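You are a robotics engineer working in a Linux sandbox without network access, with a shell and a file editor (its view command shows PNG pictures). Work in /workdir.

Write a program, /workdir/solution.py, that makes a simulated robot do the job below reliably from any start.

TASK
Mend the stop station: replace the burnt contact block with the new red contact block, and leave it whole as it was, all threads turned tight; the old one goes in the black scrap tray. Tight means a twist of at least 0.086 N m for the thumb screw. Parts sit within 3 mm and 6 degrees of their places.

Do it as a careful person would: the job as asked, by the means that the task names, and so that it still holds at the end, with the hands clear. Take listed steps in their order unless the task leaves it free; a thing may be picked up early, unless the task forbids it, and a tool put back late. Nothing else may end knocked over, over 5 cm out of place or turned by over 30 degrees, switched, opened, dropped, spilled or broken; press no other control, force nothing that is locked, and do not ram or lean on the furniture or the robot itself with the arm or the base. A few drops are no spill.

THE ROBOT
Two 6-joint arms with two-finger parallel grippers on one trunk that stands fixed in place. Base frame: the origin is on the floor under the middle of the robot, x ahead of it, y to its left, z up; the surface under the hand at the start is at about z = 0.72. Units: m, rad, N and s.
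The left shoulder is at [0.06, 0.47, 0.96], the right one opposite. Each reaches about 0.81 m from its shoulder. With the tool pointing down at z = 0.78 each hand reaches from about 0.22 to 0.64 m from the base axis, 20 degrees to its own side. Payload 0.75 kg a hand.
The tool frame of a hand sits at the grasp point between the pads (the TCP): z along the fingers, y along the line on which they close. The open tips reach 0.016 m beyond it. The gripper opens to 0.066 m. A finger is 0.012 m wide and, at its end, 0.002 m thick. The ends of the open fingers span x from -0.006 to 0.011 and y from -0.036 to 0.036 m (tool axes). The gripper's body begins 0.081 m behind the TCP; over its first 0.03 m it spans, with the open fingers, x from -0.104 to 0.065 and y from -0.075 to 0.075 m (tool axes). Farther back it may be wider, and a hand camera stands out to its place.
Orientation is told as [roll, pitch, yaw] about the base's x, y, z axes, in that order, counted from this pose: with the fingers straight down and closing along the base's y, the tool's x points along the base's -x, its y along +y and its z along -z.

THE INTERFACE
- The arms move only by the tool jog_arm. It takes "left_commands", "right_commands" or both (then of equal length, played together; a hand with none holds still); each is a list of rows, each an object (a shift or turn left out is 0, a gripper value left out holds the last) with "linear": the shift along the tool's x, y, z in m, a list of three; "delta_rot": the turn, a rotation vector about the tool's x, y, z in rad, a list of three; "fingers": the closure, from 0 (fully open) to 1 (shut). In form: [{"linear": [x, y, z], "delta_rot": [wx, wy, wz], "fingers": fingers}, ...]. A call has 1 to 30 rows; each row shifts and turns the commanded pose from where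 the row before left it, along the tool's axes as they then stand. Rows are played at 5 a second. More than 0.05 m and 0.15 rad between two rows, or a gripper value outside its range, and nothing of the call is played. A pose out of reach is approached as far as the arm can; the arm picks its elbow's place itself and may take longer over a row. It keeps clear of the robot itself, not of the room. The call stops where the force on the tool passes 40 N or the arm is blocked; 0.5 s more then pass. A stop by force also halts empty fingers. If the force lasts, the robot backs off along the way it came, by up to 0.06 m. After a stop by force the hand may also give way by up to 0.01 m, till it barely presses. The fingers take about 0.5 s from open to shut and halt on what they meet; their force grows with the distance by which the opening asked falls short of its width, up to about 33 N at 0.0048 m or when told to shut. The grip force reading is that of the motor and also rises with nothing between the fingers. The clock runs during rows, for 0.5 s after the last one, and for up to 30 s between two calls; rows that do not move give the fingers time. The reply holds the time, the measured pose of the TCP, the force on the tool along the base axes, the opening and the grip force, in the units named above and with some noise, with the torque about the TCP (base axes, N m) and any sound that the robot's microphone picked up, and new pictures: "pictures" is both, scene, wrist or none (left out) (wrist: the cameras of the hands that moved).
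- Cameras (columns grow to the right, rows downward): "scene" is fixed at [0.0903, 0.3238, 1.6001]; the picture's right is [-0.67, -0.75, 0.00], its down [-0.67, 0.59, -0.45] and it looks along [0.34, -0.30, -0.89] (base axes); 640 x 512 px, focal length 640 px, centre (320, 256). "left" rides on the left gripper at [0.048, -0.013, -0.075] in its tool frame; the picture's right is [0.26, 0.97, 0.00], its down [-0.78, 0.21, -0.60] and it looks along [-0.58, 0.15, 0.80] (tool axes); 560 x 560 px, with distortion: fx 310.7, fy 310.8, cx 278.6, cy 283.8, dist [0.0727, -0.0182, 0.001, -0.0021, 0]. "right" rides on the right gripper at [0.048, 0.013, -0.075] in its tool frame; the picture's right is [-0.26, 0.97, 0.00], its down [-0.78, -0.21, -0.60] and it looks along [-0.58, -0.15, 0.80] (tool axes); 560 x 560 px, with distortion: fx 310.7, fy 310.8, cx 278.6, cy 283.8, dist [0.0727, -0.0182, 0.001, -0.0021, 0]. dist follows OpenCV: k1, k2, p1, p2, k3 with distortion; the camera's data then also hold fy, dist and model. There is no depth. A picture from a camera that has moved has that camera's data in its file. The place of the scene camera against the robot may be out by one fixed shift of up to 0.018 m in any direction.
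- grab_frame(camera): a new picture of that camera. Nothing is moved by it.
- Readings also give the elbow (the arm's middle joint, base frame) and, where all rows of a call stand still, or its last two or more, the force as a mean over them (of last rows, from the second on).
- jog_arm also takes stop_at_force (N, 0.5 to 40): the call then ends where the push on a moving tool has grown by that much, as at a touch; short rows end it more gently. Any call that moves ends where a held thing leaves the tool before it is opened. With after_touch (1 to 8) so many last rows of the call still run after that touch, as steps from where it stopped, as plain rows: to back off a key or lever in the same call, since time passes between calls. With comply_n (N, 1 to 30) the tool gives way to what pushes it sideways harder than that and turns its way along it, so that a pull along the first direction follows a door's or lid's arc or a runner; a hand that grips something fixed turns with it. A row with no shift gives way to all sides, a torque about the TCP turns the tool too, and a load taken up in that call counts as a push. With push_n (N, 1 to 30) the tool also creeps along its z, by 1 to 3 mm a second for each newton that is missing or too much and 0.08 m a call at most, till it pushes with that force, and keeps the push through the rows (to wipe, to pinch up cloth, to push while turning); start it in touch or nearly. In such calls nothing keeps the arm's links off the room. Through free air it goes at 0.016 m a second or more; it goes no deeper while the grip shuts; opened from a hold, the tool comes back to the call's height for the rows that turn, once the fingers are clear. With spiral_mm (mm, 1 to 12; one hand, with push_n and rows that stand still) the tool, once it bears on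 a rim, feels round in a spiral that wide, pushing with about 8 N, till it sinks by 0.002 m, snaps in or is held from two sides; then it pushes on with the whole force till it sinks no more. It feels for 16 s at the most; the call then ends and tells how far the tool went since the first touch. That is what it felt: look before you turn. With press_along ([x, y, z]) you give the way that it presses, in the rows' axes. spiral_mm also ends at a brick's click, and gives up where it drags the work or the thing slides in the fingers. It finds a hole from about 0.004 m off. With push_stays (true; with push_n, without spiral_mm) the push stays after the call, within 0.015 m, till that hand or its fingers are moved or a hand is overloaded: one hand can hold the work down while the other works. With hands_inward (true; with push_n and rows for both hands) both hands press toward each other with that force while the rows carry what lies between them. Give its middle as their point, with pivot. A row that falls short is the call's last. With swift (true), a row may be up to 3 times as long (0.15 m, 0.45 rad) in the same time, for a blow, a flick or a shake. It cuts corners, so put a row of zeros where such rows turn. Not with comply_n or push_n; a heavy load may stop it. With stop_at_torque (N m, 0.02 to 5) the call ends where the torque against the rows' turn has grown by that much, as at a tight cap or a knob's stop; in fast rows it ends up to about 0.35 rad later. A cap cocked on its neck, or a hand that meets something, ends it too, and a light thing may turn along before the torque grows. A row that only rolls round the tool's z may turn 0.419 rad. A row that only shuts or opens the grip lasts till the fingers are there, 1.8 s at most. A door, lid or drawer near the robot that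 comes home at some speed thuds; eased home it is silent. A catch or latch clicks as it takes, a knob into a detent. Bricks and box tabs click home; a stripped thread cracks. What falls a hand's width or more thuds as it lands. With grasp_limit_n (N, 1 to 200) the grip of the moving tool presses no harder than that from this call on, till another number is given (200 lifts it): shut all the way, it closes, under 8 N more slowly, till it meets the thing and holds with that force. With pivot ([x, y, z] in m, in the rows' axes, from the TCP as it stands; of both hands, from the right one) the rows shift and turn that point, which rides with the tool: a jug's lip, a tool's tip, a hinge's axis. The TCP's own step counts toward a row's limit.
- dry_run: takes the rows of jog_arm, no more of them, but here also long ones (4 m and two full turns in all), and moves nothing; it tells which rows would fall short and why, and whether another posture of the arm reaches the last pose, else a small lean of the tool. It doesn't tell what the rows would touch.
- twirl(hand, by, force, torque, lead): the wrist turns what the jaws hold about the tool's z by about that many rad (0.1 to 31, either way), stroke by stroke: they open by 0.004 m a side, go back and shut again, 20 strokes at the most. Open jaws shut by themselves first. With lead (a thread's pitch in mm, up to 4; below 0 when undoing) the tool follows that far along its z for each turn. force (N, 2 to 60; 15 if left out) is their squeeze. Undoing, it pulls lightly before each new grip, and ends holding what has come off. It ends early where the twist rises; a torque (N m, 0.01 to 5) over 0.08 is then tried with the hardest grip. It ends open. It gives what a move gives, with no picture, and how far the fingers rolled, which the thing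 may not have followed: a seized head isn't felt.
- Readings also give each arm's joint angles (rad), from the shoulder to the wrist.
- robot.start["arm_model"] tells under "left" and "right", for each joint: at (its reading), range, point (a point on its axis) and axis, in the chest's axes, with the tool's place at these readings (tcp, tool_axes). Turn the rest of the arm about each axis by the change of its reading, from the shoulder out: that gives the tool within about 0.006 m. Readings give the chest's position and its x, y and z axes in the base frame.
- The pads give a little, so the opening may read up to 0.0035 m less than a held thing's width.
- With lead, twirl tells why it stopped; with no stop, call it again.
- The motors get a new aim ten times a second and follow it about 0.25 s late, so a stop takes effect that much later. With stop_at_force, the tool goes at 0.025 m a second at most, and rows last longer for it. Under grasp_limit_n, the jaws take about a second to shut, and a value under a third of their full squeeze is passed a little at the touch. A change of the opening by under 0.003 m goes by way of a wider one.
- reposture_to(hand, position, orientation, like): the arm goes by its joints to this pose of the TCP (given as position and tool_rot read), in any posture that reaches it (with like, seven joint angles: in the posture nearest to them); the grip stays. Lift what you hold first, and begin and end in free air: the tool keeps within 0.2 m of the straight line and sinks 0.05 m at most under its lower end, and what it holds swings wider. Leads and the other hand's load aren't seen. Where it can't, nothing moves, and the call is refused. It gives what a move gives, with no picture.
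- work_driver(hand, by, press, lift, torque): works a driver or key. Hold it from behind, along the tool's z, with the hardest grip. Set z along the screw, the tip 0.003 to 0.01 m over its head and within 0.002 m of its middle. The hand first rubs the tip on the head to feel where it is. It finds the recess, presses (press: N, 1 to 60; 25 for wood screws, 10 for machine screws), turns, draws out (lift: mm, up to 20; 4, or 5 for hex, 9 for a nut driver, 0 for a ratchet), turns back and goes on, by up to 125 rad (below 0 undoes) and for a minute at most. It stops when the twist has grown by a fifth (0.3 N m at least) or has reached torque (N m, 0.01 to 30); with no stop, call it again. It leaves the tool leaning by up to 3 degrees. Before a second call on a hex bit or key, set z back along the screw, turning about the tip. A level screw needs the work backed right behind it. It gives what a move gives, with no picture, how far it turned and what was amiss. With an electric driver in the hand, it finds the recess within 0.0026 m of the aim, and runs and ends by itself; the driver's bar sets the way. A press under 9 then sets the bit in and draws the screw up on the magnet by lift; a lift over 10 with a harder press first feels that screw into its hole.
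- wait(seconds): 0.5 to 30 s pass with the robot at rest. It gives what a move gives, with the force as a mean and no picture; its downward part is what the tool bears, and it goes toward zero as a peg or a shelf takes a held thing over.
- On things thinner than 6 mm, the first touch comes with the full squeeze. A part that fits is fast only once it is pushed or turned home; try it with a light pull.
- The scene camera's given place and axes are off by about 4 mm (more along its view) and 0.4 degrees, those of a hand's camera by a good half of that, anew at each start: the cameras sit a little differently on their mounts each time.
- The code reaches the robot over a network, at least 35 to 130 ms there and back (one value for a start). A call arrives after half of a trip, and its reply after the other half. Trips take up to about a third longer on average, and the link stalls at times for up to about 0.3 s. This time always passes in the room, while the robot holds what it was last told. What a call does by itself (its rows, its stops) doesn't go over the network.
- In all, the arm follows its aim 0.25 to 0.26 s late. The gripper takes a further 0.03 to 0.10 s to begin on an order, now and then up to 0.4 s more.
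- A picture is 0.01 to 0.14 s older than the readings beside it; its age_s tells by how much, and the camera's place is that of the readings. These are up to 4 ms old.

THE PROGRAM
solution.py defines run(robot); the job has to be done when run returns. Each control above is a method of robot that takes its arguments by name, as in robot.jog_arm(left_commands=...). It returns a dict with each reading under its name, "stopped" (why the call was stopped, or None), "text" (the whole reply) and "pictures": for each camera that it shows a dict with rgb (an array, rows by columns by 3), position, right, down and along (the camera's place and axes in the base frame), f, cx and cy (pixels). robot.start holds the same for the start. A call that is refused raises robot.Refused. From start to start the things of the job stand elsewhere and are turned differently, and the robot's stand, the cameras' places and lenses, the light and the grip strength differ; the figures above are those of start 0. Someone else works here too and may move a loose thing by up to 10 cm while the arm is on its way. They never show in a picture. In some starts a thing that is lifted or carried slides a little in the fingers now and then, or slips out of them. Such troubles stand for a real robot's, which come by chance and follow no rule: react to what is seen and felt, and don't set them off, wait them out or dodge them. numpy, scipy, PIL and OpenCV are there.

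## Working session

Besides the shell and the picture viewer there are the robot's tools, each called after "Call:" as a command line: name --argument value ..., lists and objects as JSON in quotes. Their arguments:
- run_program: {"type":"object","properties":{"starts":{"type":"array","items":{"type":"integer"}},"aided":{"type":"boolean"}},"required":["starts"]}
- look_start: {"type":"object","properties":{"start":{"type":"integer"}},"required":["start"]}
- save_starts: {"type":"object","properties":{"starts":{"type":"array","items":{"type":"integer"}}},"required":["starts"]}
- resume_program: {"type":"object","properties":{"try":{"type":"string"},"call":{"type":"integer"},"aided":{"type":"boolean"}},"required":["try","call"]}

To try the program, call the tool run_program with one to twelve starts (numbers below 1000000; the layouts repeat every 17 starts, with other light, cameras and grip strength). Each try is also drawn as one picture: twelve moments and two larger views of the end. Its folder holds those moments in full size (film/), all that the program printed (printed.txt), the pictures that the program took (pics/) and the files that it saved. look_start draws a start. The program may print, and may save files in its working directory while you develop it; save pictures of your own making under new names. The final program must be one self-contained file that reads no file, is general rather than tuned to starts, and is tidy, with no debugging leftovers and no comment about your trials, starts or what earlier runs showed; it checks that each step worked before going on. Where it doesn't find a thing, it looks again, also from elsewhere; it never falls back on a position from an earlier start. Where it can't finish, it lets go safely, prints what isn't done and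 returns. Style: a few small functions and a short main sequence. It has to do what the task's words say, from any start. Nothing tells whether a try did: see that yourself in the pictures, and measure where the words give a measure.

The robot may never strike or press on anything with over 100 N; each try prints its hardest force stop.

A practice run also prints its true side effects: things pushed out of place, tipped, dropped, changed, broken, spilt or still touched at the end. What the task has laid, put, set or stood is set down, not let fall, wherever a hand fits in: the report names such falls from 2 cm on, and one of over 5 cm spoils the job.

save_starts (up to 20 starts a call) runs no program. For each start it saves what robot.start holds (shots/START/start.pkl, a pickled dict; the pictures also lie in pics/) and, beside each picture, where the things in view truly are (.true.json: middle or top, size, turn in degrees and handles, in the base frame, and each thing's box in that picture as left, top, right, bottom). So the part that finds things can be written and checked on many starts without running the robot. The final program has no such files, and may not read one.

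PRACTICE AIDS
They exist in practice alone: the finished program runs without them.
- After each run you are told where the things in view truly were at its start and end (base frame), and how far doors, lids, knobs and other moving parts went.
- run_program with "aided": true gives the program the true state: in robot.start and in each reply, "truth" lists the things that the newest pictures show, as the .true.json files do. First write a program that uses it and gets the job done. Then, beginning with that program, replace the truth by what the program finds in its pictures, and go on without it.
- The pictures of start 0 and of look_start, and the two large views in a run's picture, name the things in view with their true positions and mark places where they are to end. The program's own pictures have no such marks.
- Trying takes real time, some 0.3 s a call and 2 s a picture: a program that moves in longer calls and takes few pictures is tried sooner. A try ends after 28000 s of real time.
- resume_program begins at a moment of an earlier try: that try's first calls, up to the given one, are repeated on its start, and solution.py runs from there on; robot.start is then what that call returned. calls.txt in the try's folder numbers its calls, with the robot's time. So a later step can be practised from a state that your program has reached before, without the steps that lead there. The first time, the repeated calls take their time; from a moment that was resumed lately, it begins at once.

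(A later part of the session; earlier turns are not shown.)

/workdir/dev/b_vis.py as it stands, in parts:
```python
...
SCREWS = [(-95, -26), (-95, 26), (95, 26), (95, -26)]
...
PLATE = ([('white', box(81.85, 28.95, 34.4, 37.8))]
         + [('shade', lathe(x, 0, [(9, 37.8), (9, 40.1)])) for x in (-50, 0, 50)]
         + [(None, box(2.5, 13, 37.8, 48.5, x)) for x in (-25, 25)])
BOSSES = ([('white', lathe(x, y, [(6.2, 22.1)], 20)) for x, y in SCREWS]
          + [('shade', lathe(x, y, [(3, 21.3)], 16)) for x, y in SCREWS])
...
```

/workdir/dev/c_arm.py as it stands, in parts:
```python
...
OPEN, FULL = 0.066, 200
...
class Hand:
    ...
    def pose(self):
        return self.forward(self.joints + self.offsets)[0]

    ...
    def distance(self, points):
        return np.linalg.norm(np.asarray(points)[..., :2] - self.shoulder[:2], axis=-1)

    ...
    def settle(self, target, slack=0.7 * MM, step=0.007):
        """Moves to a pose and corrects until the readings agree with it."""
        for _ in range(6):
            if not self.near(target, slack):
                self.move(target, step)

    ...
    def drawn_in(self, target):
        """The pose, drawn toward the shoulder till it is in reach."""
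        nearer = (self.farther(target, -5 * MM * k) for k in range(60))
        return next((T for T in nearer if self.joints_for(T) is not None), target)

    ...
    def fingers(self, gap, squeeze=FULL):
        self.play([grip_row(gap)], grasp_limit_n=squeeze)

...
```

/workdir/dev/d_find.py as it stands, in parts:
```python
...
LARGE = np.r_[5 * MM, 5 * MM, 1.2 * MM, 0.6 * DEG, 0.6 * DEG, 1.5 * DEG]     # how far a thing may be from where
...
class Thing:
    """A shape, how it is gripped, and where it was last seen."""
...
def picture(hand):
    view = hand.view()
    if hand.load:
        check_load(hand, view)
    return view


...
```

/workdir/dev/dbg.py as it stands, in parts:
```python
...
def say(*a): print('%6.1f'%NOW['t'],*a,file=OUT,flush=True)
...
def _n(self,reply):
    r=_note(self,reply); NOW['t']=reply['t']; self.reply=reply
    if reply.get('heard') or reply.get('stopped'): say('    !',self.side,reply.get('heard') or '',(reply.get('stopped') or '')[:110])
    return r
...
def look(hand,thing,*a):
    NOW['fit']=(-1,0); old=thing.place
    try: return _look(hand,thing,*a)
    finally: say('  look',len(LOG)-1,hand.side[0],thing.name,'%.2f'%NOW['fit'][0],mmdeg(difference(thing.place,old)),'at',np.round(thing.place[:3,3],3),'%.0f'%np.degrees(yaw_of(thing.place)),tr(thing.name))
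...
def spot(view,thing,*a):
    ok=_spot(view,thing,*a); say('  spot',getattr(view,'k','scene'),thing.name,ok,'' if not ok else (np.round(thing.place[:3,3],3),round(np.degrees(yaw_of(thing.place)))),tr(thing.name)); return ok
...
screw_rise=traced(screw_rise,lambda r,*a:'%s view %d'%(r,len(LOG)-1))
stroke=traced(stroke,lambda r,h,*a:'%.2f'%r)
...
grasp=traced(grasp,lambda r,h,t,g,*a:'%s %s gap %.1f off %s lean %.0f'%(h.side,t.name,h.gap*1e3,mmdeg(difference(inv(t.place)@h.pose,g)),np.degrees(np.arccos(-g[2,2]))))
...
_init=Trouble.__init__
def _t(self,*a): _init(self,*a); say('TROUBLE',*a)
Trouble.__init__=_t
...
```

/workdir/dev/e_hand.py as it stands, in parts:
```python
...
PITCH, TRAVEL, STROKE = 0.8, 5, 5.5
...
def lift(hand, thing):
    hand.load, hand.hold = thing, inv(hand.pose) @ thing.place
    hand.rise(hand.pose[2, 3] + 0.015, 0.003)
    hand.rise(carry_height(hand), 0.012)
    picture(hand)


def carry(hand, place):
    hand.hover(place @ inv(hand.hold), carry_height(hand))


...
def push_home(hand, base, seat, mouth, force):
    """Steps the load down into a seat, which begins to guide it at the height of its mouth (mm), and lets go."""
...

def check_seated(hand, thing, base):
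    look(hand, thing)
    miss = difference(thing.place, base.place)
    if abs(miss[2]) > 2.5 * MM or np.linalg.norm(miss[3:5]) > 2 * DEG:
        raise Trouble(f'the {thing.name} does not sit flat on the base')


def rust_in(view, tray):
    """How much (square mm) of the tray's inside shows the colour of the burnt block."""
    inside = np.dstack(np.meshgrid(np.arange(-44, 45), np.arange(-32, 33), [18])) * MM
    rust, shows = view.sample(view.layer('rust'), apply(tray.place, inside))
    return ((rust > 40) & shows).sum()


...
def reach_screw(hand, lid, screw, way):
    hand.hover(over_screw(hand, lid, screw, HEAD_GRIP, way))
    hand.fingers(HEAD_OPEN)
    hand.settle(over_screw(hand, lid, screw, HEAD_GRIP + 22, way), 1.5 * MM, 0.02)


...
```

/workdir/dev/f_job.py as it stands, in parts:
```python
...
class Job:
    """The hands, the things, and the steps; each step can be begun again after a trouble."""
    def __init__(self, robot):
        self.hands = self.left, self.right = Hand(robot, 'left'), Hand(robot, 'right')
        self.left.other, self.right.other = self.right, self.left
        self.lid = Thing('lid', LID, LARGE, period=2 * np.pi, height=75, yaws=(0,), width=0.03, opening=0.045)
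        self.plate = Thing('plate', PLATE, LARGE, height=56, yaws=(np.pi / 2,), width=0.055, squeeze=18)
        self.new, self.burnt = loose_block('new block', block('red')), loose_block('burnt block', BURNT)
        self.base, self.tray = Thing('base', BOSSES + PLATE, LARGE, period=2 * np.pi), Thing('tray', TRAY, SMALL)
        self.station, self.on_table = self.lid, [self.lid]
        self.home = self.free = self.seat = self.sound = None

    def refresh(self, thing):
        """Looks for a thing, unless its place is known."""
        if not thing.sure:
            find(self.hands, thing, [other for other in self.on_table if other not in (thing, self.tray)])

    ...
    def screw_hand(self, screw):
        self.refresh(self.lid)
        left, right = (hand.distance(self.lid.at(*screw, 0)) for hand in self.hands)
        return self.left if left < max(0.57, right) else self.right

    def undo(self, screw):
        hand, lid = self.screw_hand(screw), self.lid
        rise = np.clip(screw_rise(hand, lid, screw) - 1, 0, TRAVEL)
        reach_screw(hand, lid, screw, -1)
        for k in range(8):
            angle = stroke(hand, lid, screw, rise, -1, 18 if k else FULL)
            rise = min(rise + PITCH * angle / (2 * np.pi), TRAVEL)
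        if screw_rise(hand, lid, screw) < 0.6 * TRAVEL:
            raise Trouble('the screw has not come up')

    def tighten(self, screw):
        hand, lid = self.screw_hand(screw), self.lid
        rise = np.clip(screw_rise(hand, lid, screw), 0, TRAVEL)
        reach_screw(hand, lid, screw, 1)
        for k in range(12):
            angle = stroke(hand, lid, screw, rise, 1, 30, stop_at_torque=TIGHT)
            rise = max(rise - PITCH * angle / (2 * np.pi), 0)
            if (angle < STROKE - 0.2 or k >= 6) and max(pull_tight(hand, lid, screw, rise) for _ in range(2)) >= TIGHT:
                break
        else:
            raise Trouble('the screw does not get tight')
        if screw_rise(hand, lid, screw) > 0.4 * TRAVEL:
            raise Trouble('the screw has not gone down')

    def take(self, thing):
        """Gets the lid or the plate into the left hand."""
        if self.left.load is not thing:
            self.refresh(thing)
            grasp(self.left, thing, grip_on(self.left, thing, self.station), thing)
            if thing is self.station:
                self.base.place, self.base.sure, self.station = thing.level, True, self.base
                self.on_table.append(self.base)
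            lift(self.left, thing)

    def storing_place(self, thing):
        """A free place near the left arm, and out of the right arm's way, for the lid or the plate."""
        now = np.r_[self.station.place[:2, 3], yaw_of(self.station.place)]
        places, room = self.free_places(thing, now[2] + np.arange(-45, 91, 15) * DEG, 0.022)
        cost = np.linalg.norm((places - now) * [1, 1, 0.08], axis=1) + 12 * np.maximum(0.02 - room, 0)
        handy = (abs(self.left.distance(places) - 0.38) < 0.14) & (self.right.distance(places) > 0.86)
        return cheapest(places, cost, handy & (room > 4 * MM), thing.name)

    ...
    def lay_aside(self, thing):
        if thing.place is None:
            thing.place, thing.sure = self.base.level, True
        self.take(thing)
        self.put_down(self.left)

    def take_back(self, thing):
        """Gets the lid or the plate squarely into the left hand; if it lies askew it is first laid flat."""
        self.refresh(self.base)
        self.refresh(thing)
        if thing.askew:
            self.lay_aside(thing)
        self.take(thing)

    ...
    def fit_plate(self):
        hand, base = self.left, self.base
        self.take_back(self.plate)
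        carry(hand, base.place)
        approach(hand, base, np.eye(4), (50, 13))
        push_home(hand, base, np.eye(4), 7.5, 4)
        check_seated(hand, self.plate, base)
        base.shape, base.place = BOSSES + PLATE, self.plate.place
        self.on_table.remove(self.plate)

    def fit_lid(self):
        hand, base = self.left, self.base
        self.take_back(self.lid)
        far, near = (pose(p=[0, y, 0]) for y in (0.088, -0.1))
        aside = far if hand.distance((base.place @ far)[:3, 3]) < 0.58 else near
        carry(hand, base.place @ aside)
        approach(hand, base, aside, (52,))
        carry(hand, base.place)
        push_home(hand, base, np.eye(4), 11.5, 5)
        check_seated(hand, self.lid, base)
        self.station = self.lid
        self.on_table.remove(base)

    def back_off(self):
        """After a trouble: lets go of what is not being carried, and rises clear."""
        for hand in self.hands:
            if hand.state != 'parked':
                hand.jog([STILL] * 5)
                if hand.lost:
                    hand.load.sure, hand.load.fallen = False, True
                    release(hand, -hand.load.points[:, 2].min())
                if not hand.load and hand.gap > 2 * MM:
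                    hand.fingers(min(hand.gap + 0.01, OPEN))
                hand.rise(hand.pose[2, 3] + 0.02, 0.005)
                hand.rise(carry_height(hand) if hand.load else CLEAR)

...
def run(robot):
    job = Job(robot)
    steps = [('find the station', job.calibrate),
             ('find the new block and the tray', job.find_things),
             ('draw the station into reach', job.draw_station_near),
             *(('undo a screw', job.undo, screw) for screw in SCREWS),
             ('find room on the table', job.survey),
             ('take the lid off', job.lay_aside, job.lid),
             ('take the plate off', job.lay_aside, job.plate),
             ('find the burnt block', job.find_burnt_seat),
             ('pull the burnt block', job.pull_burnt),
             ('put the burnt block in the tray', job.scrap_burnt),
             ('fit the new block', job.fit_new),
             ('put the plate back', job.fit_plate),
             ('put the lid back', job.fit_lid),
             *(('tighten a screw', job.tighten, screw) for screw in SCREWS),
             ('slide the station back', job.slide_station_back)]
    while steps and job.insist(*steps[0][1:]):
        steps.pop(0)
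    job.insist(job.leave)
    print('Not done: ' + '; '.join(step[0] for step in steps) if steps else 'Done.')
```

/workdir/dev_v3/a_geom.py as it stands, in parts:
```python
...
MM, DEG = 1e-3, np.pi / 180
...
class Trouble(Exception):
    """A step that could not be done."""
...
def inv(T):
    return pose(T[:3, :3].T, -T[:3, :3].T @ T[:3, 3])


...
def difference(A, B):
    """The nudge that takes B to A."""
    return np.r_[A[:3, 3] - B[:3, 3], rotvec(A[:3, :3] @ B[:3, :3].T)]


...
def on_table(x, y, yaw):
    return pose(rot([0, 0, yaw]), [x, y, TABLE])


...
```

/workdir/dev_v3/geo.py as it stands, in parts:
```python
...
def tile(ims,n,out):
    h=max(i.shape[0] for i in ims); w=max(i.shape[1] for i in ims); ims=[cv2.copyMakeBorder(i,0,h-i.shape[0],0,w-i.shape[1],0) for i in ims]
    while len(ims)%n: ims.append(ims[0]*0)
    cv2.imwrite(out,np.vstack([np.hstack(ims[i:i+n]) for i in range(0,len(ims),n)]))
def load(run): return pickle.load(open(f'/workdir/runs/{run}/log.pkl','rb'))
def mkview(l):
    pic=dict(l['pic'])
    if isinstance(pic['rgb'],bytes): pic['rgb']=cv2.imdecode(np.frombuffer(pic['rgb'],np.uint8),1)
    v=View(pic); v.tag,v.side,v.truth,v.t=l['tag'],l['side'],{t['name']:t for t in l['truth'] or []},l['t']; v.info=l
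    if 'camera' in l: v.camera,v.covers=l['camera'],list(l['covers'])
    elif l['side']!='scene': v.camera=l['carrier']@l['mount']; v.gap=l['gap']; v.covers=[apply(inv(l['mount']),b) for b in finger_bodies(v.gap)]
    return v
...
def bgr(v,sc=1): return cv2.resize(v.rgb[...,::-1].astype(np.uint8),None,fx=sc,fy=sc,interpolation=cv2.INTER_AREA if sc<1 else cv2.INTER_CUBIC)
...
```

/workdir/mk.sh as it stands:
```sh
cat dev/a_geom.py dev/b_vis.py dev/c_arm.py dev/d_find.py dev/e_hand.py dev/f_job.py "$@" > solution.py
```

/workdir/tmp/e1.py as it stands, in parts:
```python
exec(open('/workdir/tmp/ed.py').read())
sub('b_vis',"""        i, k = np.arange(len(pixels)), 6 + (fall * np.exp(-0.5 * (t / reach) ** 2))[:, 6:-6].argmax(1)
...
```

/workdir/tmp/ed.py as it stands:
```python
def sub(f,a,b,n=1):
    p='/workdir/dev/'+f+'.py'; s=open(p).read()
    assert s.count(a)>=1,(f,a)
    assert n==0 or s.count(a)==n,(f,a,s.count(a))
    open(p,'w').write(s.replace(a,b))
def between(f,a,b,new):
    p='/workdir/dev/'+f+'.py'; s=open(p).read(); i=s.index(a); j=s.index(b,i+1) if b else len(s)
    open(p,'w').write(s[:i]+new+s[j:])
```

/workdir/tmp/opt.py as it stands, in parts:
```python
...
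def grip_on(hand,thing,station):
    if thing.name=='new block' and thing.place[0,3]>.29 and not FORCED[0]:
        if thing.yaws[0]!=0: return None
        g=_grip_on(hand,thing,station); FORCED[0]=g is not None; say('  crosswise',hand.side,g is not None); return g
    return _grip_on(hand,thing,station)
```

View /workdir/runs/038_start268/film.png

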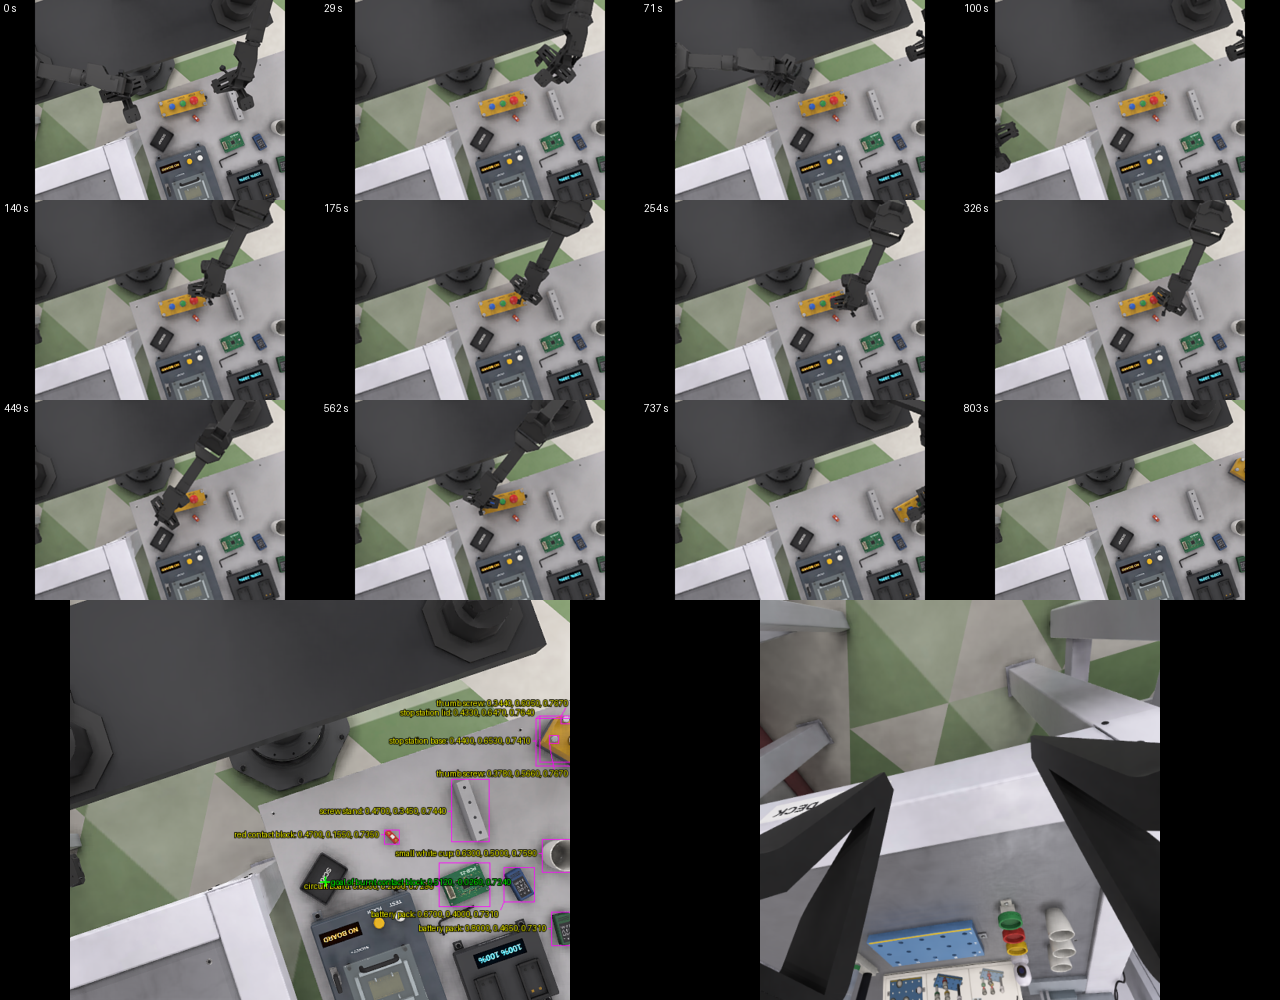

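```bash
cd /workdir; export OMP_NUM_THREADS=1; cat > tmp/q14.py <<'E'
exec(open('/workdir/dev/geo.py').read())
d=load(sys.argv[1]); 
for k in map(int,sys.argv[2:]):
    l=d['views'][k]; print(k,l['t'],[(t['name'][-9:],t.get('centre'),t.get('yaw'),t.get('tilt')) for t in l['truth'] if 'screw' in t['name'] and 'stand' not in t['name'] or 'station' in t['name']])
tile([bgr(mkview(d['views'][k]),.7) for k in map(int,sys.argv[2:])],3,'tmp/m.png')
E
python3 tmp/q14.py 038_start268 52 59 60 61 64 65; grep -n "" runs/038_start268/calls.txt | awk '$0 ~ / 6(4[4-9]|5[0-3])\./' | cut -c1-220; awk '/STEP 15/{f=1} f' runs/038_start270/log.txt | grep -v stroke| cut -c1-170 | head -50
```

```text
52 605.0 [('tion base', [0.378, 0.126, 0.741], -95.0, 0), ('ation lid', [0.378, 0.117, 0.764], -95.0, 0), ('umb screw', [0.36, 0.214, 0.767], -99.0, 0), ('umb screw', [0.412, 0.209, 0.767], -96.0, 0), ('umb screw', [0.344, 0.024, 0.767], -95.0, 0), ('umb screw', [0.396, 0.02, 0.767], -93.0, 0)]
59 645.4 [('tion base', [0.378, 0.126, 0.741], -95.0, 0), ('ation lid', [0.378, 0.117, 0.764], -95.0, 0), ('umb screw', [0.36, 0.214, 0.767], -99.0, 0), ('umb screw', [0.412, 0.209, 0.767], -96.0, 0), ('umb screw', [0.344, 0.024, 0.767], -95.0, 0), ('umb screw', [0.396, 0.02, 0.767], -93.0, 0)]
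60 651.8 [('tion base', [0.376, 0.128, 0.741], -95.0, 0), ('ation lid', [0.375, 0.119, 0.764], -95.0, 0), ('umb screw', [0.358, 0.216, 0.767], -103.0, 0), ('umb screw', [0.409, 0.211, 0.767], -90.0, 0), ('umb screw', [0.341, 0.026, 0.767], -96.0, 0), ('umb screw', [0.393, 0.022, 0.767], -93.0, 0)]
61 661.5 [('tion base', [0.376, 0.128, 0.741], -95.0, 0), ('ation lid', [0.375, 0.119, 0.764], -95.0, 0), ('umb screw', [0.358, 0.216, 0.767], -103.0, 0), ('umb screw', [0.409, 0.211, 0.767], -90.0, 0), ('umb screw', [0.341, 0.026, 0.767], -96.0, 0), ('umb screw', [0.393, 0.022, 0.767], -93.0, 0)]
64 687.2 [('tion base', [0.376, 0.128, 0.741], -95.0, 0), ('ation lid', [0.375, 0.119, 0.764], -95.0, 0), ('umb screw', [0.358, 0.216, 0.767], -103.0, 0), ('umb screw', [0.409, 0.211, 0.767], -90.0, 0), ('umb screw', [0.341, 0.026, 0.767], -96.0, 0), ('umb screw', [0.393, 0.022, 0.767], -93.0, 0)]
65 693.0 [('tion base', [0.372, 0.132, 0.789], -95.0, 1), ('ation lid', [0.371, 0.123, 0.817], -95.0, 1), ('umb screw', [0.354, 0.22, 0.815], -103.0, 1), ('umb screw', [0.406, 0.215, 0.814], -90.0, 1), ('umb screw', [0.337, 0.031, 0.815], -96.0, 1), ('umb screw', [0.389, 0.026, 0.814], -94.0, 1)]
316:316 644.4 s jog_arm
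317:317 645.4 s jog_arm
318:318 647.0 s jog_arm
319:319 649.2 s jog_arm
320:320 650.6 s jog_arm
321:321 651.8 s jog_arm
322:322 653.3 s jog_arm
 997.1 STEP 15 fit_lid [] real 1079 cpu 48
1005.7   look 98 l lid 0.91 [-0.1 -0.2 -0.2 -0.1  0.  -0. ] at [0.429 0.448 0.697] -156 true [0.434, 0.445, 0.742] -157.0 tilt 0 screw -7
1007.9   look 99 l lid 0.90 [-0.   0.2  0.   0.1  0.   0.1] at [0.429 0.448 0.697] -156 true [0.434, 0.445, 0.742] -157.0 tilt 0 screw -7
1013.0   look 100 l lid 0.84 [-0.2 -0.1  0.1  0.   0.1 -0. ] at [0.429 0.448 0.697] -156 true [0.434, 0.445, 0.742] -157.0 tilt 0 screw -7
1014.1   grasp left lid gap 29.5 off [-0.7  0.3  0.4  0.2  0.1  0.2] lean 0
1018.7     ! left  stopped in row 1 (left hand): the held thing left the tool; the commanded pose is now the measured one
1018.7 TROUBLE the lid is not in the hand
1018.7   held 101 l lid -1.00 kept gap 0.1 true [0.432, 0.445, 0.742] -157.0 tilt 0 screw -6
1031.5   spot 102 lid 1.0 (array([0.427, 0.447, 0.697]), -156) true [0.432, 0.445, 0.742] -157.0 tilt 0 screw -6
1031.5   spot 102 lid 1.0 (array([0.427, 0.447, 0.697]), -156) true [0.432, 0.445, 0.742] -157.0 tilt 0 screw -6
1039.8   look 103 l lid 0.88 [ 0.6  0.3  0.2 -0.  -0.6  0.1] at [0.427 0.448 0.698] -156 true [0.432, 0.445, 0.742] -157.0 tilt 0 screw -6
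1042.1   look 104 l lid 0.90 [-0.1 -0.2 -0.4  0.   0.1  0. ] at [0.427 0.447 0.697] -156 true [0.432, 0.445, 0.742] -157.0 tilt 0 screw -6
1049.0   look 105 l lid 0.86 [-0.3 -0.   0.3 -0.   0.1 -0.1] at [0.427 0.447 0.698] -156 true [0.432, 0.445, 0.742] -157.0 tilt 0 screw -6
1050.2   grasp left lid gap 29.5 off [-1.4  0.4 -0.2  0.1  0.5  0.4] lean 0
1054.9   held 106 l lid 0.84 [ 1.3  0.9  0.1 -0.2  1.   0.1] gap 29.5 true [0.428, 0.444, 0.818] -158.0 tilt 0 screw -6
1064.0   held 107 l lid 0.82 kept gap 29.5 true [0.454, 0.107, 0.815] -111.0 tilt 1 screw -6
1064.0   look 107 l base 1.00 [-1.5 -0.6 -2.   0.1 -0.4  0.1] at [0.368 0.138 0.718] -110 true [0.375, 0.146, 0.741] -111.0 tilt 0
1077.0     move [-2.7  1.  -1.6 -0.1  0.4  0. ] [-3.8, 3.7, 0.3]
1078.6     move [ 0.2  0.1 -0.9  0.1  0.1  0. ] [-7.0, 9.0, -0.9]
1080.0     move [ 0.4 -0.1  0.5  0.2  0.   0. ] [2.6, -1.8, -2.2]
1082.3     move [-0.2 -0.4 -2.9  0.  -0.  -0. ] [1.2, -1.5, 1.1]
1085.7     move [-0.7  0.8 -1.7  0.2  0.2 -0.4] [5.2, -4.6, -9.4]
1087.3     move [-0.6  0.7 -0.1  0.1  0.2 -0.5] [0.8, -0.9, -6.1]
1089.9     move [ 1.  -0.2  1.2 -0.1 -0.3  0.2] [-0.2, -0.1, 1.1]
1091.1     move [ 0.3 -0.4 -0.3 -0.  -0.   0.2] [-4.4, 4.7, 0.7]
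1092.5     move [ 0.4 -0.  -0.4 -0.  -0.   0.2] [2.9, -3.2, 3.8]
1093.7     move [ 0.5 -0.   1.  -0.  -0.   0.2] [1.6, -1.6, 7.6]
1096.3   press left 5 [ 0.  -0.1 -0.  -0.  -0.1  0. ] [3.7, -2.7, 7.0] z -0.2
1100.4   look 108 l lid 0.93 [ 0.1  0.7  0.4  0.3 -0.  -0.2] at [0.369 0.138 0.72 ] -110 true [0.371, 0.137, 0.764] -111.0 tilt 0 screw -6
1100.4 STEP 16 tighten [(-95, -26)] real 1191 cpu 51
1106.5   look 109 l lid 0.99 [ 0.3  0.1 -0.4 -0.1  0.1  0. ] at [0.369 0.138 0.72 ] -110 true [0.371, 0.137, 0.764] -111.0 tilt 0 screw -9
1106.5   screw_rise 4.75 view 109
1117.0   look 110 l lid 0.90 [-0.2  0.1  0.9 -0.4 -0.   0. ] at [0.369 0.138 0.721] -110 true [0.371, 0.137, 0.764] -111.0 tilt 0 screw -9
1129.7     twist [-0.23, -0.22, 0.03] gap 14.5 grip 33
1134.6   look 111 l lid 0.97 [-1.   0.1  0.3 -0.2  0.1  0.9] at [0.368 0.138 0.721] -109 true [0.37, 0.138, 0.764] -110.0 tilt 0 screw 36
1142.7     twist [0.11, 0.16, 0.0] gap 14.4 grip 33
1147.9   look 112 l lid 0.98 [-0.5 -0.3 -0.1 -0.  -0.1  0.1] at [0.368 0.138 0.721] -109 true [0.37, 0.137, 0.764] -110.0 tilt 0 screw 82
1157.0     twist [-0.22, -0.23, 0.03] gap 14.3 grip 33
1161.6   look 113 l lid 0.97 [-0.3  0.3 -0.1  0.1  0.   0. ] at [0.368 0.138 0.721] -109 true [0.369, 0.137, 0.764] -110.0 tilt 0 screw 127
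1167.5     twist [-0.24, -0.21, 0.13] gap 14.6 grip 33
1172.2   look 114 l lid 0.96 [-0.3  0.3  0.2 -0.  -0.1  0.1] at [0.367 0.139 0.721] -109 true [0.369, 0.138, 0.764] -110.0 tilt 0 screw 173
1178.0     twist [-0.32, -0.23, 0.02] gap 14.5 grip 33
1182.8   look 115 l lid 0.97 [-0.2  0.2 -0.1 -0.   0.1 -0.1] at [0.367 0.139 0.721] -109 true [0.369, 0.138, 0.764] -110.0 tilt 0 screw -142
1189.7     twist [-0.22, -0.18, 0.1] gap 14.5 grip 33
1194.5   look 116 l lid 0.96 [ 0.4  0.6  0.   0.  -0.1 -0.1] at [0.367 0.139 0.721] -109 true [0.369, 0.139, 0.764] -110.0 tilt 0 screw -96
1199.0     ! left  stopped in row 16 (left hand): the torque grew by the amount asked; the commanded pose is now the measured one
1199.0     twist [-0.15, 0.34, -0.01] gap 14.4 grip 33
1203.9   look 117 l lid 0.98 [-0.1  0.4  0.3 -0.   0.1 -0.1] at [0.367 0.14  0.721] -110 true [0.369, 0.139, 0.764] -110.0 tilt 0 screw -43
1222.4   pull_tight 0.065
1223.4   look 118 l lid 0.98 [-0.   0.1 -0.2 -0.1 -0.   0. ] at [0.367 0.14  0.721] -109 true [0.369, 0.139, 0.764] -110.0 tilt 0 screw -45
```

View /workdir/tmp/m.png

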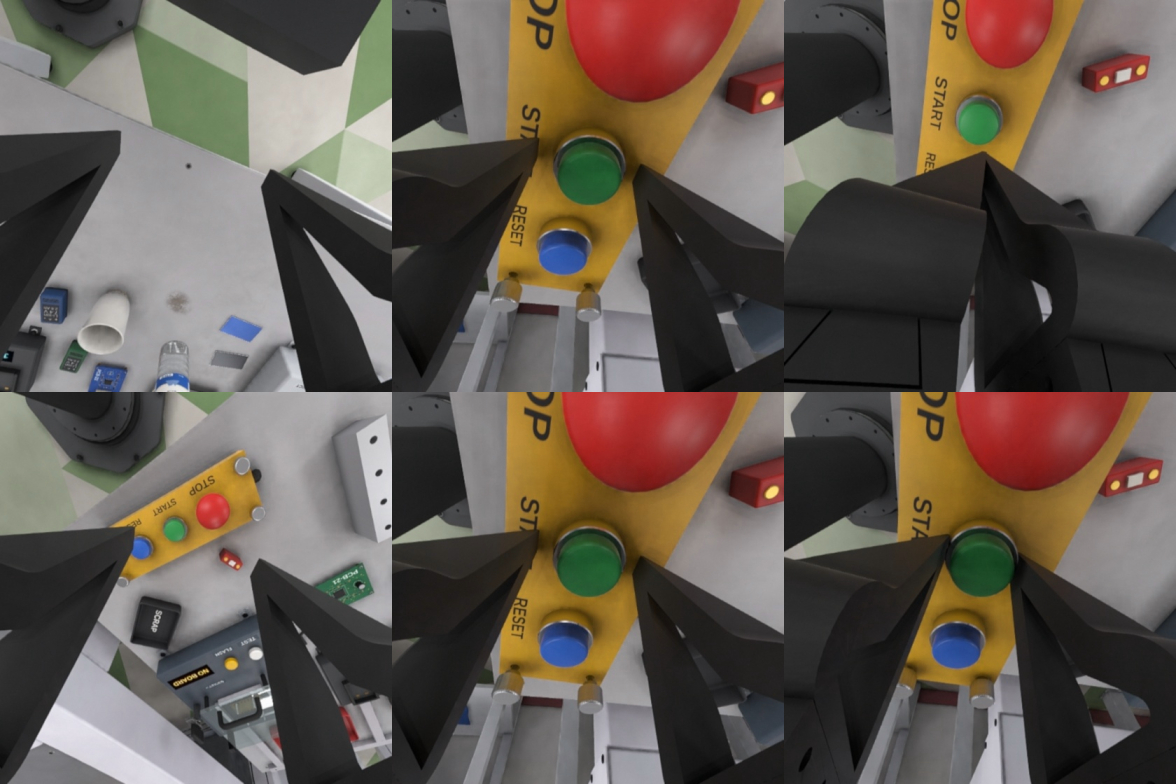

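```bash
cd /workdir; grep -n "lost the screw" -B9 -A6 runs/038_start270/log.txt | cut -c1-190; for r in runs/038_*; do echo $r; grep -E "crosswise|grasp.*block|held.*new block" $r/log.txt | cut -c1-150 | head -8; done
```

```text
337-1501.3     twist [0.12, 0.1, 0.09] gap 14.5 grip 33
338-1505.2   stroke 5.49
339-1506.2   look 138 l lid 0.92 [ 0.4  0.3 -0.   0.1  0.1  0. ] at [0.363 0.141 0.719] -110 true [0.366, 0.14, 0.764] -111.0 tilt 0 screw -91
340-1513.7     ! left  stopped in row 16 (left hand): the torque grew by the amount asked; the commanded pose is now the measured one
341-1513.7     twist [0.25, 0.09, -0.21] gap 14.6 grip 32
342-1517.3   stroke 5.37
343-1518.3   look 139 l lid 0.94 [-0.9  0.3  0.   0.   0.  -0.5] at [0.362 0.141 0.719] -111 true [0.365, 0.14, 0.764] -111.0 tilt 0 screw -39
344-1535.0   pull_tight 0.108
345-1536.0   look 140 l lid 0.91 [-0.9  0.3  0.1 -0.1  0.1 -0.5] at [0.361 0.141 0.72 ] -111 true [0.365, 0.141, 0.764] -112.0 tilt 0 screw -47
346:1542.0 TROUBLE the fingers lost the screw
347-1553.0   look 141 l lid 0.96 [-0.5  0.1 -0.3 -0.2 -0.  -0.4] at [0.361 0.142 0.719] -112 true [0.364, 0.141, 0.764] -112.0 tilt 0 screw -48
348-1553.0   screw_rise 0.0 view 141
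349-1558.4   look 142 l lid 0.94 [ 0.2 -0.   0.5  0.3  0.  -0.1] at [0.361 0.142 0.72 ] -112 true [0.364, 0.141, 0.764] -112.0 tilt 0 screw -48
350-1565.7     ! left  stopped in row 4 (left hand): the torque grew by the amount asked; the commanded pose is now the measured one
351-1565.7     twist [-0.28, -0.17, -0.19] gap 14.4 grip 33
352-1566.7   stroke 0.16
runs/038_start257
 768.5   grasp left burnt block gap 12.8 off [ 0.1 -1.1 -0.1 -0.3  0.1  0.2] lean 0
 836.2   grasp right burnt block gap 12.6 off [-0.2 -0.4 -0.4 -0.2 -0.1 -0.1] lean 0
 863.0   crosswise left True
 900.2   grasp left new block gap 32.7 off [-1.1  0.9 -2.9  0.2  0.1  0. ] lean 30
 907.2   held 85 l new block 0.87 [ 0.8  1.  -1.  -0.2 -0.3 -0.8] gap 32.7 true [0.322, -0.138, 0.811] 131.0 tilt 1
 942.4   grasp left new block gap 12.7 off [ 0.6 -0.6  0.5 -0.2 -0.   0.1] lean 0
 947.3   held 90 l new block 0.98 [-0.2  0.7 -0.8  0.1 -0.6 -0.8] gap 12.7 true [0.298, 0.058, 0.81] 148.0 tilt 0
 952.3   held 91 l new block 0.89 kept gap 12.6 true [0.408, 0.088, 0.783] -125.0 tilt 1
runs/038_start260
 765.8   grasp left burnt block gap 12.9 off [ 0.  -0.6  0.2 -0.2  0.1  0. ] lean 0
 823.0   grasp left new block gap 12.7 off [ 0.1  0.4  0.2  0.   0.1 -0. ] lean 25
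 828.3   held 80 l new block 0.98 kept gap 12.7 true [0.262, 0.085, 0.812] 15.0 tilt 1
 833.6   held 81 l new block 0.96 kept gap 12.7 true [0.33, 0.211, 0.785] 88.0 tilt 0
 836.5   held 82 l new block 0.97 kept gap 12.7 true [0.329, 0.212, 0.759] 88.0 tilt 0
 839.8   held 83 l new block 0.96 kept gap 12.7 true [0.328, 0.213, 0.751] 87.0 tilt 1
runs/038_start262
 704.1   grasp left burnt block gap 12.7 off [ 0.2 -0.7  0.3 -0.1 -0.1 -0.1] lean 0
 736.6   crosswise left True
 761.2   grasp left new block gap 33.0 off [-0.8  1.9 -1.5  0.4  0.2 -0.3] lean 10
 767.9   held 80 l new block 0.99 [-0.1  2.4 -1.2 -0.7 -0.4 -0.2] gap 33.0 true [0.3, -0.068, 0.813] -13.0 tilt 1
 803.1   grasp left new block gap 12.7 off [-0.1  0.5 -0.4  0.1  0.   0.7] lean 0
 809.4   held 85 l new block 0.95 kept gap 12.7 true [0.331, -0.013, 0.811] 32.0 tilt 0
 818.6   held 86 l new block 0.98 [ 0.6  0.1 -1.5 -0.3 -0.  -0.9] gap 12.7 true [0.312, 0.219, 0.785] 95.0 tilt 1
 821.4   held 87 l new block 0.94 kept gap 12.7 true [0.312, 0.219, 0.759] 94.0 tilt 1
runs/038_start264
 802.9   grasp left burnt block gap 12.9 off [ 0.1 -0.1  0.7  0.1  0.2  0.2] lean 0
 885.6   grasp right burnt block gap 12.7 off [ 1.1 -0.4 -1.2 -0.1 -0.2  0.1] lean 20
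 911.2   crosswise left False
 911.2   crosswise right True
 935.4   grasp right new block gap 33.1 off [0.3 1.4 0.5 0.3 0.  0.4] lean 0
 940.9   held 85 r new block 0.98 [ 0.3 -1.8 -1.   0.2 -0.8  0. ] gap 33.1 true [0.415, -0.087, 0.807] -169.0 tilt 1
1002.4   grasp left new block gap 12.6 off [-1.4  0.  -4.   0.1  0.   0.5] lean 0
1009.2   held 90 l new block 1.00 [ 0.  -1.  -0.9 -0.6 -0.9 -0.4] gap 12.6 true [0.433, 0.038, 0.813] 148.0 tilt 0
runs/038_start268
runs/038_start270
 761.8   grasp left burnt block gap 12.8 off [ 0.3  1.5  0.4 -0.2  0.2  0.1] lean 0
 797.8   crosswise left True
 818.2   grasp left new block gap 32.7 off [ 1.1  0.7 -0.2  0.1 -0.2  0.3] lean 0
 822.8   held 80 l new block 1.00 [-0.6  1.  -0.2 -0.1 -0.1 -0.4] gap 32.7 true [0.353, 0.323, 0.811] -75.0 tilt 0
 870.4   grasp left new block gap 13.0 off [ 0.5  1.7 -1.8  0.2 -0.2  0. ] lean 0
 876.8   held 85 l new block 0.99 [ 0.1  0.8 -0.8  0.1 -0.4  0.2] gap 13.0 true [0.339, -0.013, 0.811] 31.0 tilt 1
 884.1   held 86 l new block 0.99 kept gap 13.0 true [0.4, 0.195, 0.785] 69.0 tilt 0
 886.9   held 87 l new block 0.99 kept gap 13.0 true [0.399, 0.195, 0.758] 69.0 tilt 0
```

```bash
cd /workdir; export OMP_NUM_THREADS=1; cat > tmp/e2.py <<'E'
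exec(open('/workdir/tmp/ed.py').read())
between('e_hand','def check_seated','def rust_in','''def seated(thing, base):
    """Whether the lid or the plate sits flat on the base."""
    miss = difference(thing.place, base.place)
    return np.linalg.norm(miss[:2]) < 0.02 and abs(miss[2]) < 3 * MM and np.linalg.norm(miss[3:5]) < 2 * DEG


''')
sub('f_job',"Thing('base', BOSSES + PLATE, LARGE, period=2 * np.pi)","Thing('base', BOSSES + PLATE, LARGE)")
sub('f_job',"self.station, self.on_table = self.lid, [self.lid]","self.station, self.on_table, self.caught = self.lid, [self.lid], set(SCREWS)")
between('f_job','    def undo','    def tighten','''    def undo(self, screw):
        """Turns a screw till it is out of its thread; it stays in the lid."""
        hand, lid = self.screw_hand(screw), self.lid
        rise = np.clip(screw_rise(hand, lid, screw) - 1, 0, TRAVEL)
        reach_screw(hand, lid, screw, -1)
        for k in range(min(8, 3 + int((TRAVEL - rise) / PITCH * 2 * np.pi / STROKE))):
            angle = stroke(hand, lid, screw, rise, -1, 18 if k else FULL)
            rise = min(rise + PITCH * angle / (2 * np.pi), TRAVEL)
        if screw_rise(hand, lid, screw) < 0.6 * TRAVEL:
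            raise Trouble('the screw has not come up')
        self.caught.discard(screw)

''')
between('f_job','    def take(self','    def storing_place','''    def shut(self):
        """Whether the lid sits on the base. Each time that it comes to, its screws catch in their threads."""
        lid = self.lid
        if self.station is self.base and self.left.load is not lid:
            self.refresh(lid)
            if seated(lid, self.base):
                lid.rest, lid.fallen, self.station, self.caught = 0, False, lid, set(SCREWS)
                self.on_table = [thing for thing in self.on_table if thing not in (lid, self.base)] + [lid]
        return self.station is lid

    def base_shows(self):
        """Holds the lid aside, and measures the base."""
        hand, base = self.left, self.base
        far, near = (base.place @ pose(p=[0, y, 0.052]) for y in (0.088, -0.1))
        aside = far if hand.distance(far[:3, 3]) < 0.58 else near
        carry(hand, aside)
        hand.settle(hand.drawn_in(aside @ inv(hand.hold)), 2.5 * MM, 0.02)
        base.sure = spot(picture(hand), base, base.place[:3, 3], 0.03, base.spread) > 0
        return base.sure

    def lower_lid(self):
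        carry(self.left, self.base.place)
        push_home(self.left, self.base, np.eye(4), 11.5, 5)
        look(self.left, self.lid)

    def take(self, thing):
        """Gets the lid or the plate, and nothing with it, into the left hand."""
        hand, base = self.left, self.base
        if hand.load is not thing:
            self.refresh(thing)
            grasp(hand, thing, grip_on(hand, thing, self.station), thing)
            if thing is self.station:
                base.place, base.sure, self.station = thing.level, True, base
                self.on_table.append(base)
            lift(hand, thing)
        if thing is self.lid and np.linalg.norm((thing.place - base.place)[:2, 3]) < 0.02 and not self.base_shows():
            self.lower_lid()
            raise Trouble('the base has come up with the lid')

''')
sub('f_job','''    def take_back(self, thing):''','''    def take_lid_off(self):
        if self.shut():
            for screw in sorted(self.caught):
                self.undo(screw)
        self.lay_aside(self.lid)

    def take_back(self, thing):''')
sub('f_job',"""        check_seated(hand, self.plate, base)
""","""        look(hand, self.plate)
        if not seated(self.plate, base):
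            raise Trouble('the plate does not sit flat on the base')
""")
between('f_job','    def fit_lid','    def back_off','''    def fit_lid(self):
        if not self.shut():
            self.take_back(self.lid)
            if not self.base_shows():
                raise Trouble('the base is not where it was')
            self.lower_lid()
        if not self.shut():
            raise Trouble('the lid does not sit flat on the base')

''')
sub('f_job',"('take the lid off', job.lay_aside, job.lid),","('take the lid off', job.take_lid_off),")
sub('dbg',"say('TROUBLE',*a)","say('TROUBLE',*a,'| gaps',NOW.get('gaps'))")
sub('dbg',"NOW['t']=reply['t']; self.reply=reply","NOW['t']=reply['t']; self.reply=reply; NOW['gaps']=(reply['left_finger_gap'],reply['right_finger_gap'])")
E
python3 tmp/e2.py; python3 - <<'E'
import numpy as np
for m in (0,1,1.5,2,3,4,5,5.75,6.5):
    r=np.clip(m-1,0,5); print(m,min(8,3+int((5-r)/.8*2*np.pi/5.5)))
E
cat tmp/call.sh; sh tmp/call.sh 038_start268 8
```

```text
0 8
1 8
1.5 8
2 8
3 7
4 5
5 4
5.75 3
6.5 3
# usage: call.sh run step -> call number at which the step begins
t=$(grep " STEP $2 " /workdir/runs/$1/log.txt | awk '{print $1}'); awk -v t=$t '$2<=t+0.05{n=$1} END{print n}' /workdir/runs/$1/calls.txt
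302
```

```bash
cd /workdir; export OMP_NUM_THREADS=1; sed -i 's/min(8, 3 + int((TRAVEL/min(8, 2 + int((TRAVEL/' dev/f_job.py; cat > tmp/opt.py <<'E'
RESUME=('038_start268',8); STOP=10
_restore=restore
def restore(job,*a):
    _restore(job,*a); job.caught=set(); job.base.period=np.pi
_shut=Job.shut; ONCE=[1]
def _s(self):
    r=_shut(self)
    if self.caught and ONCE: ONCE.pop(); self.caught=set(); say('TEST: skipping the second undoing once')
    return r
Job.shut=_s
E
sh mk.sh dev/dbg.py tmp/opt.py; python3 -c "import solution"
```

```text
(no output)
```

Call:
resume_program --try "038_start268" --call 302 --aided true

```text
start 268: the program ran to its end; ended at 710 s after 58 calls; force stops 0; side effects: none; picture: runs/039_start268/film.png
truly, at the start (base frame, m): stop station base middle [0.387, 0.124, 0.741], turned -93.0 degrees; stop station lid middle [0.386, 0.115, 0.764], turned -93.0 degrees; red contact block middle [0.47, 0.155, 0.735], turned 115.0 degrees; red button head middle [0.389, 0.165, 0.789], turned -93.0 degrees; green button head middle [0.386, 0.115, 0.784], turned -93.0 degrees; blue button head middle [0.383, 0.065, 0.784], turned -93.0 degrees; thumb screw middle [0.366, 0.211, 0.762], turned -93.0 degrees; thumb screw middle [0.418, 0.208, 0.762], turned -93.0 degrees; thumb screw middle [0.355, 0.022, 0.762], turned -93.0 degrees; thumb screw middle [0.407, 0.019, 0.762], turned -93.0 degrees; black scrap tray top [0.512, -0.026, 0.724], turned -50.0 degrees; screw stand middle [0.47, 0.345, 0.744], turned -90.0 degrees; circuit board middle [0.63, 0.28, 0.729], turned -86.0 degrees; test button middle [0.642, 0.11, 0.772], slid to -0.0 (shut 0.0, open 0.004); black scrap tray middle [0.512, -0.026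, 0.732], turned -50.0 degrees; flash button middle [0.642, 0.06, 0.772], slid to -0.0 (shut 0.0, open 0.004)
truly, at the end (base frame, m): stop station base middle [0.375, 0.127, 0.741], turned -95.0 degrees; white shield plate middle [0.494, 0.279, 0.727], turned -5.0 degrees; stop station lid middle [0.425, 0.457, 0.742], turned -140.0 degrees; red contact block middle [0.47, 0.155, 0.735], turned 115.0 degrees; red contact block middle [0.377, 0.15, 0.739], turned -95.0 degrees; green contact block middle [0.374, 0.116, 0.739], turned -95.0 degrees; blue contact block middle [0.37, 0.068, 0.739], turned -95.0 degrees; red button head middle [0.463, 0.489, 0.767], turned -140.0 degrees; green button head middle [0.425, 0.457, 0.762], turned -140.0 degrees; blue button head middle [0.387, 0.424, 0.762], turned -140.0 degrees; thumb screw middle [0.481, 0.537, 0.75], turned -148.0 degrees; thumb screw middle [0.514, 0.498, 0.75], turned -138.0 degrees; thumb screw middle [0.335, 0.415, 0.75], turned -144.0 degrees; thumb screw middle [0.368, 0.376, 0.75], turned -145.0 degrees; burnt contact block middle [0.38, 0.184, 0.739], turned -95.0 degrees; black scrap tray top [0.512, -0.026, 0.724], turned -50.0 degrees
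truly, parts that move: test button slides from 0 (shut) to 4 (open) mm: -0 at the start, -0 to -0 on the way, -0 at the end; flash button slides from 0 (shut) to 4 (open) mm: -0 at the start, -0 to -0 on the way, -0 at the end; tester lid clamp turns from 0 (shut) to 90 (open) degrees: 90 at the start, 90 to 90 on the way, 90 at the end
Not done: find the burnt block; pull the burnt block; put the burnt block in the tray; fit the new block; put the plate back; put the lid back; tighten a screw; tighten a screw; tighten a screw; tighten a screw; slide the station back
```

```bash
cd /workdir; export OMP_NUM_THREADS=1; cat >> dev/dbg.py <<'E'
SLIPS={}
_lift=lift
def lift(hand,thing):
    _lift(hand,thing); key=(thing.name,NOW['step'])
    if SLIPS.get(key):
        SLIPS[key]-=1; hand.fingers(hand.gap+.008); hand.fingers(0); raise Trouble('INJECTED slip of '+thing.name)
E
cat > tmp/opt.py <<'E'
RESUME=('038_start268',8); STOP=13
SLIPS={('lid','take_lid_off'):1,('plate','lay_aside'):1,('burnt block','pull_burnt'):1}
_restore=restore
def restore(job,*a):
    _restore(job,*a); job.caught=set(); job.base.period=np.pi
_shut=Job.shut; ONCE=[1]
def _s(self):
    r=_shut(self)
    if self.caught and ONCE: ONCE.pop(); self.caught=set(); say('TEST: skipping the second undoing once')
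    return r
Job.shut=_s
E
sh mk.sh dev/dbg.py tmp/opt.py; python3 -c "import solution"
```

```text
(no output)
```

Call:
resume_program --try "038_start268" --call 302 --aided true

```text
start 268: the program ran to its end; ended at 765 s after 89 calls; force stops 9, the hardest at 40 N; side effects: station lid is still touched; picture: runs/040_start268/film.png
truly, at the start (base frame, m): stop station base middle [0.387, 0.124, 0.741], turned -93.0 degrees; stop station lid middle [0.386, 0.115, 0.764], turned -93.0 degrees; red contact block middle [0.47, 0.155, 0.735], turned 115.0 degrees; red button head middle [0.389, 0.165, 0.789], turned -93.0 degrees; green button head middle [0.386, 0.115, 0.784], turned -93.0 degrees; blue button head middle [0.383, 0.065, 0.784], turned -93.0 degrees; thumb screw middle [0.366, 0.211, 0.762], turned -93.0 degrees; thumb screw middle [0.418, 0.208, 0.762], turned -93.0 degrees; thumb screw middle [0.355, 0.022, 0.762], turned -93.0 degrees; thumb screw middle [0.407, 0.019, 0.762], turned -93.0 degrees; black scrap tray top [0.512, -0.026, 0.724], turned -50.0 degrees; screw stand middle [0.47, 0.345, 0.744], turned -90.0 degrees; circuit board middle [0.63, 0.28, 0.729], turned -86.0 degrees; test button middle [0.642, 0.11, 0.772], slid to -0.0 (shut 0.0, open 0.004); black scrap tray middle [0.512, -0.026, 0.732], turned -50.0 degrees; flash button middle [0.642, 0.06, 0.772], slid to -0.0 (shut 0.0, open 0.004)
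truly, at the end (base frame, m): stop station base middle [0.421, 0.163, 0.858], turned -99.0 degrees; stop station lid middle [0.427, 0.148, 0.883], turned -99.0 degrees; red button head middle [0.44, 0.192, 0.916], turned -99.0 degrees; green button head middle [0.431, 0.144, 0.902], turned -99.0 degrees; blue button head middle [0.423, 0.096, 0.893], turned -99.0 degrees; thumb screw middle [0.415, 0.244, 0.904], turned -106.0 degrees; thumb screw middle [0.465, 0.238, 0.891], turned -92.0 degrees; thumb screw middle [0.386, 0.059, 0.871], turned -93.0 degrees; thumb screw middle [0.436, 0.053, 0.859], turned -109.0 degrees; black scrap tray top [0.512, -0.026, 0.724], turned -50.0 degrees; test button middle [0.642, 0.11, 0.772], slid to -0.0 (shut 0.0, open 0.004); black scrap tray middle [0.512, -0.026, 0.732], turned -50.0 degrees; flash button middle [0.642, 0.06, 0.772], slid to -0.0 (shut 0.0, open 0.004); screw stand middle [0.47, 0.345, 0.744], turned -90.0 degrees; circuit board middle [0.63, 0.28, 0.729], turned -86.0 degrees; hex key middle [0.705, 0.24, 0.722], turned -85.0 degrees
truly, parts that move: test button slides from 0 (shut) to 4 (open) mm: -0 at the start, -0 to -0 on the way, -0 at the end; flash button slides from 0 (shut) to 4 (open) mm: -0 at the start, -0 to -0 on the way, -0 at the end
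Trouble: INJECTED slip of lid
Trouble: the left hand was stopped in row 5 (left hand): the force on the tool passed its limit at 40 N (the readings are from after the stop); the commanded pose is now the measured one
Trouble: the left hand was stopped in row 2 (left hand): the force on the tool passed its limit at 40 N (the readings are from after the stop); the commanded pose is now the measured one
Trouble: the left hand was stopped in row 3 (left hand): the force on the tool passed its limit at 40 N (the readings are from after the stop); the commanded pose is now the measured one
Trouble: the left hand was stopped in row 2 (left hand): the force on the tool passed its limit at 40 N (the readings are from after the stop); the commanded pose is now the measured one
Trouble: the left hand was stopped in row 3 (left hand): the force on the tool passed its limit at 40 N (the readings are from after the stop); the commanded pose is now the measured one
Trouble: the left hand was stopped in row 2 (left hand): the force on the tool passed its limit at 40 N (the readings are from after the stop); the commanded pose is now the measured one
Trouble: the left hand was stopped in row 2 (left hand): the force on the tool passed its limit at 40 N (the readings are from after the stop); the commanded pose is now the measured one
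Trouble: the left hand was stopped in row 3 (left hand): the force on the tool passed its limit at 40 N (the readings are from after the stop); the commanded pose is now the measured one
Trouble: the left hand was stopped in row 3 (left hand): the force on the tool passed its limit at 40 N (the readings are from after the stop); the commanded pose is now the measured one
Not done: take the lid off; take the plate off; find the burnt block; pull the burnt block; put the burnt block in the tray; fit the new block; put the plate back; put the lid back; tighten a screw; tighten a screw; tighten a screw; tighten a screw; slide the station back
```

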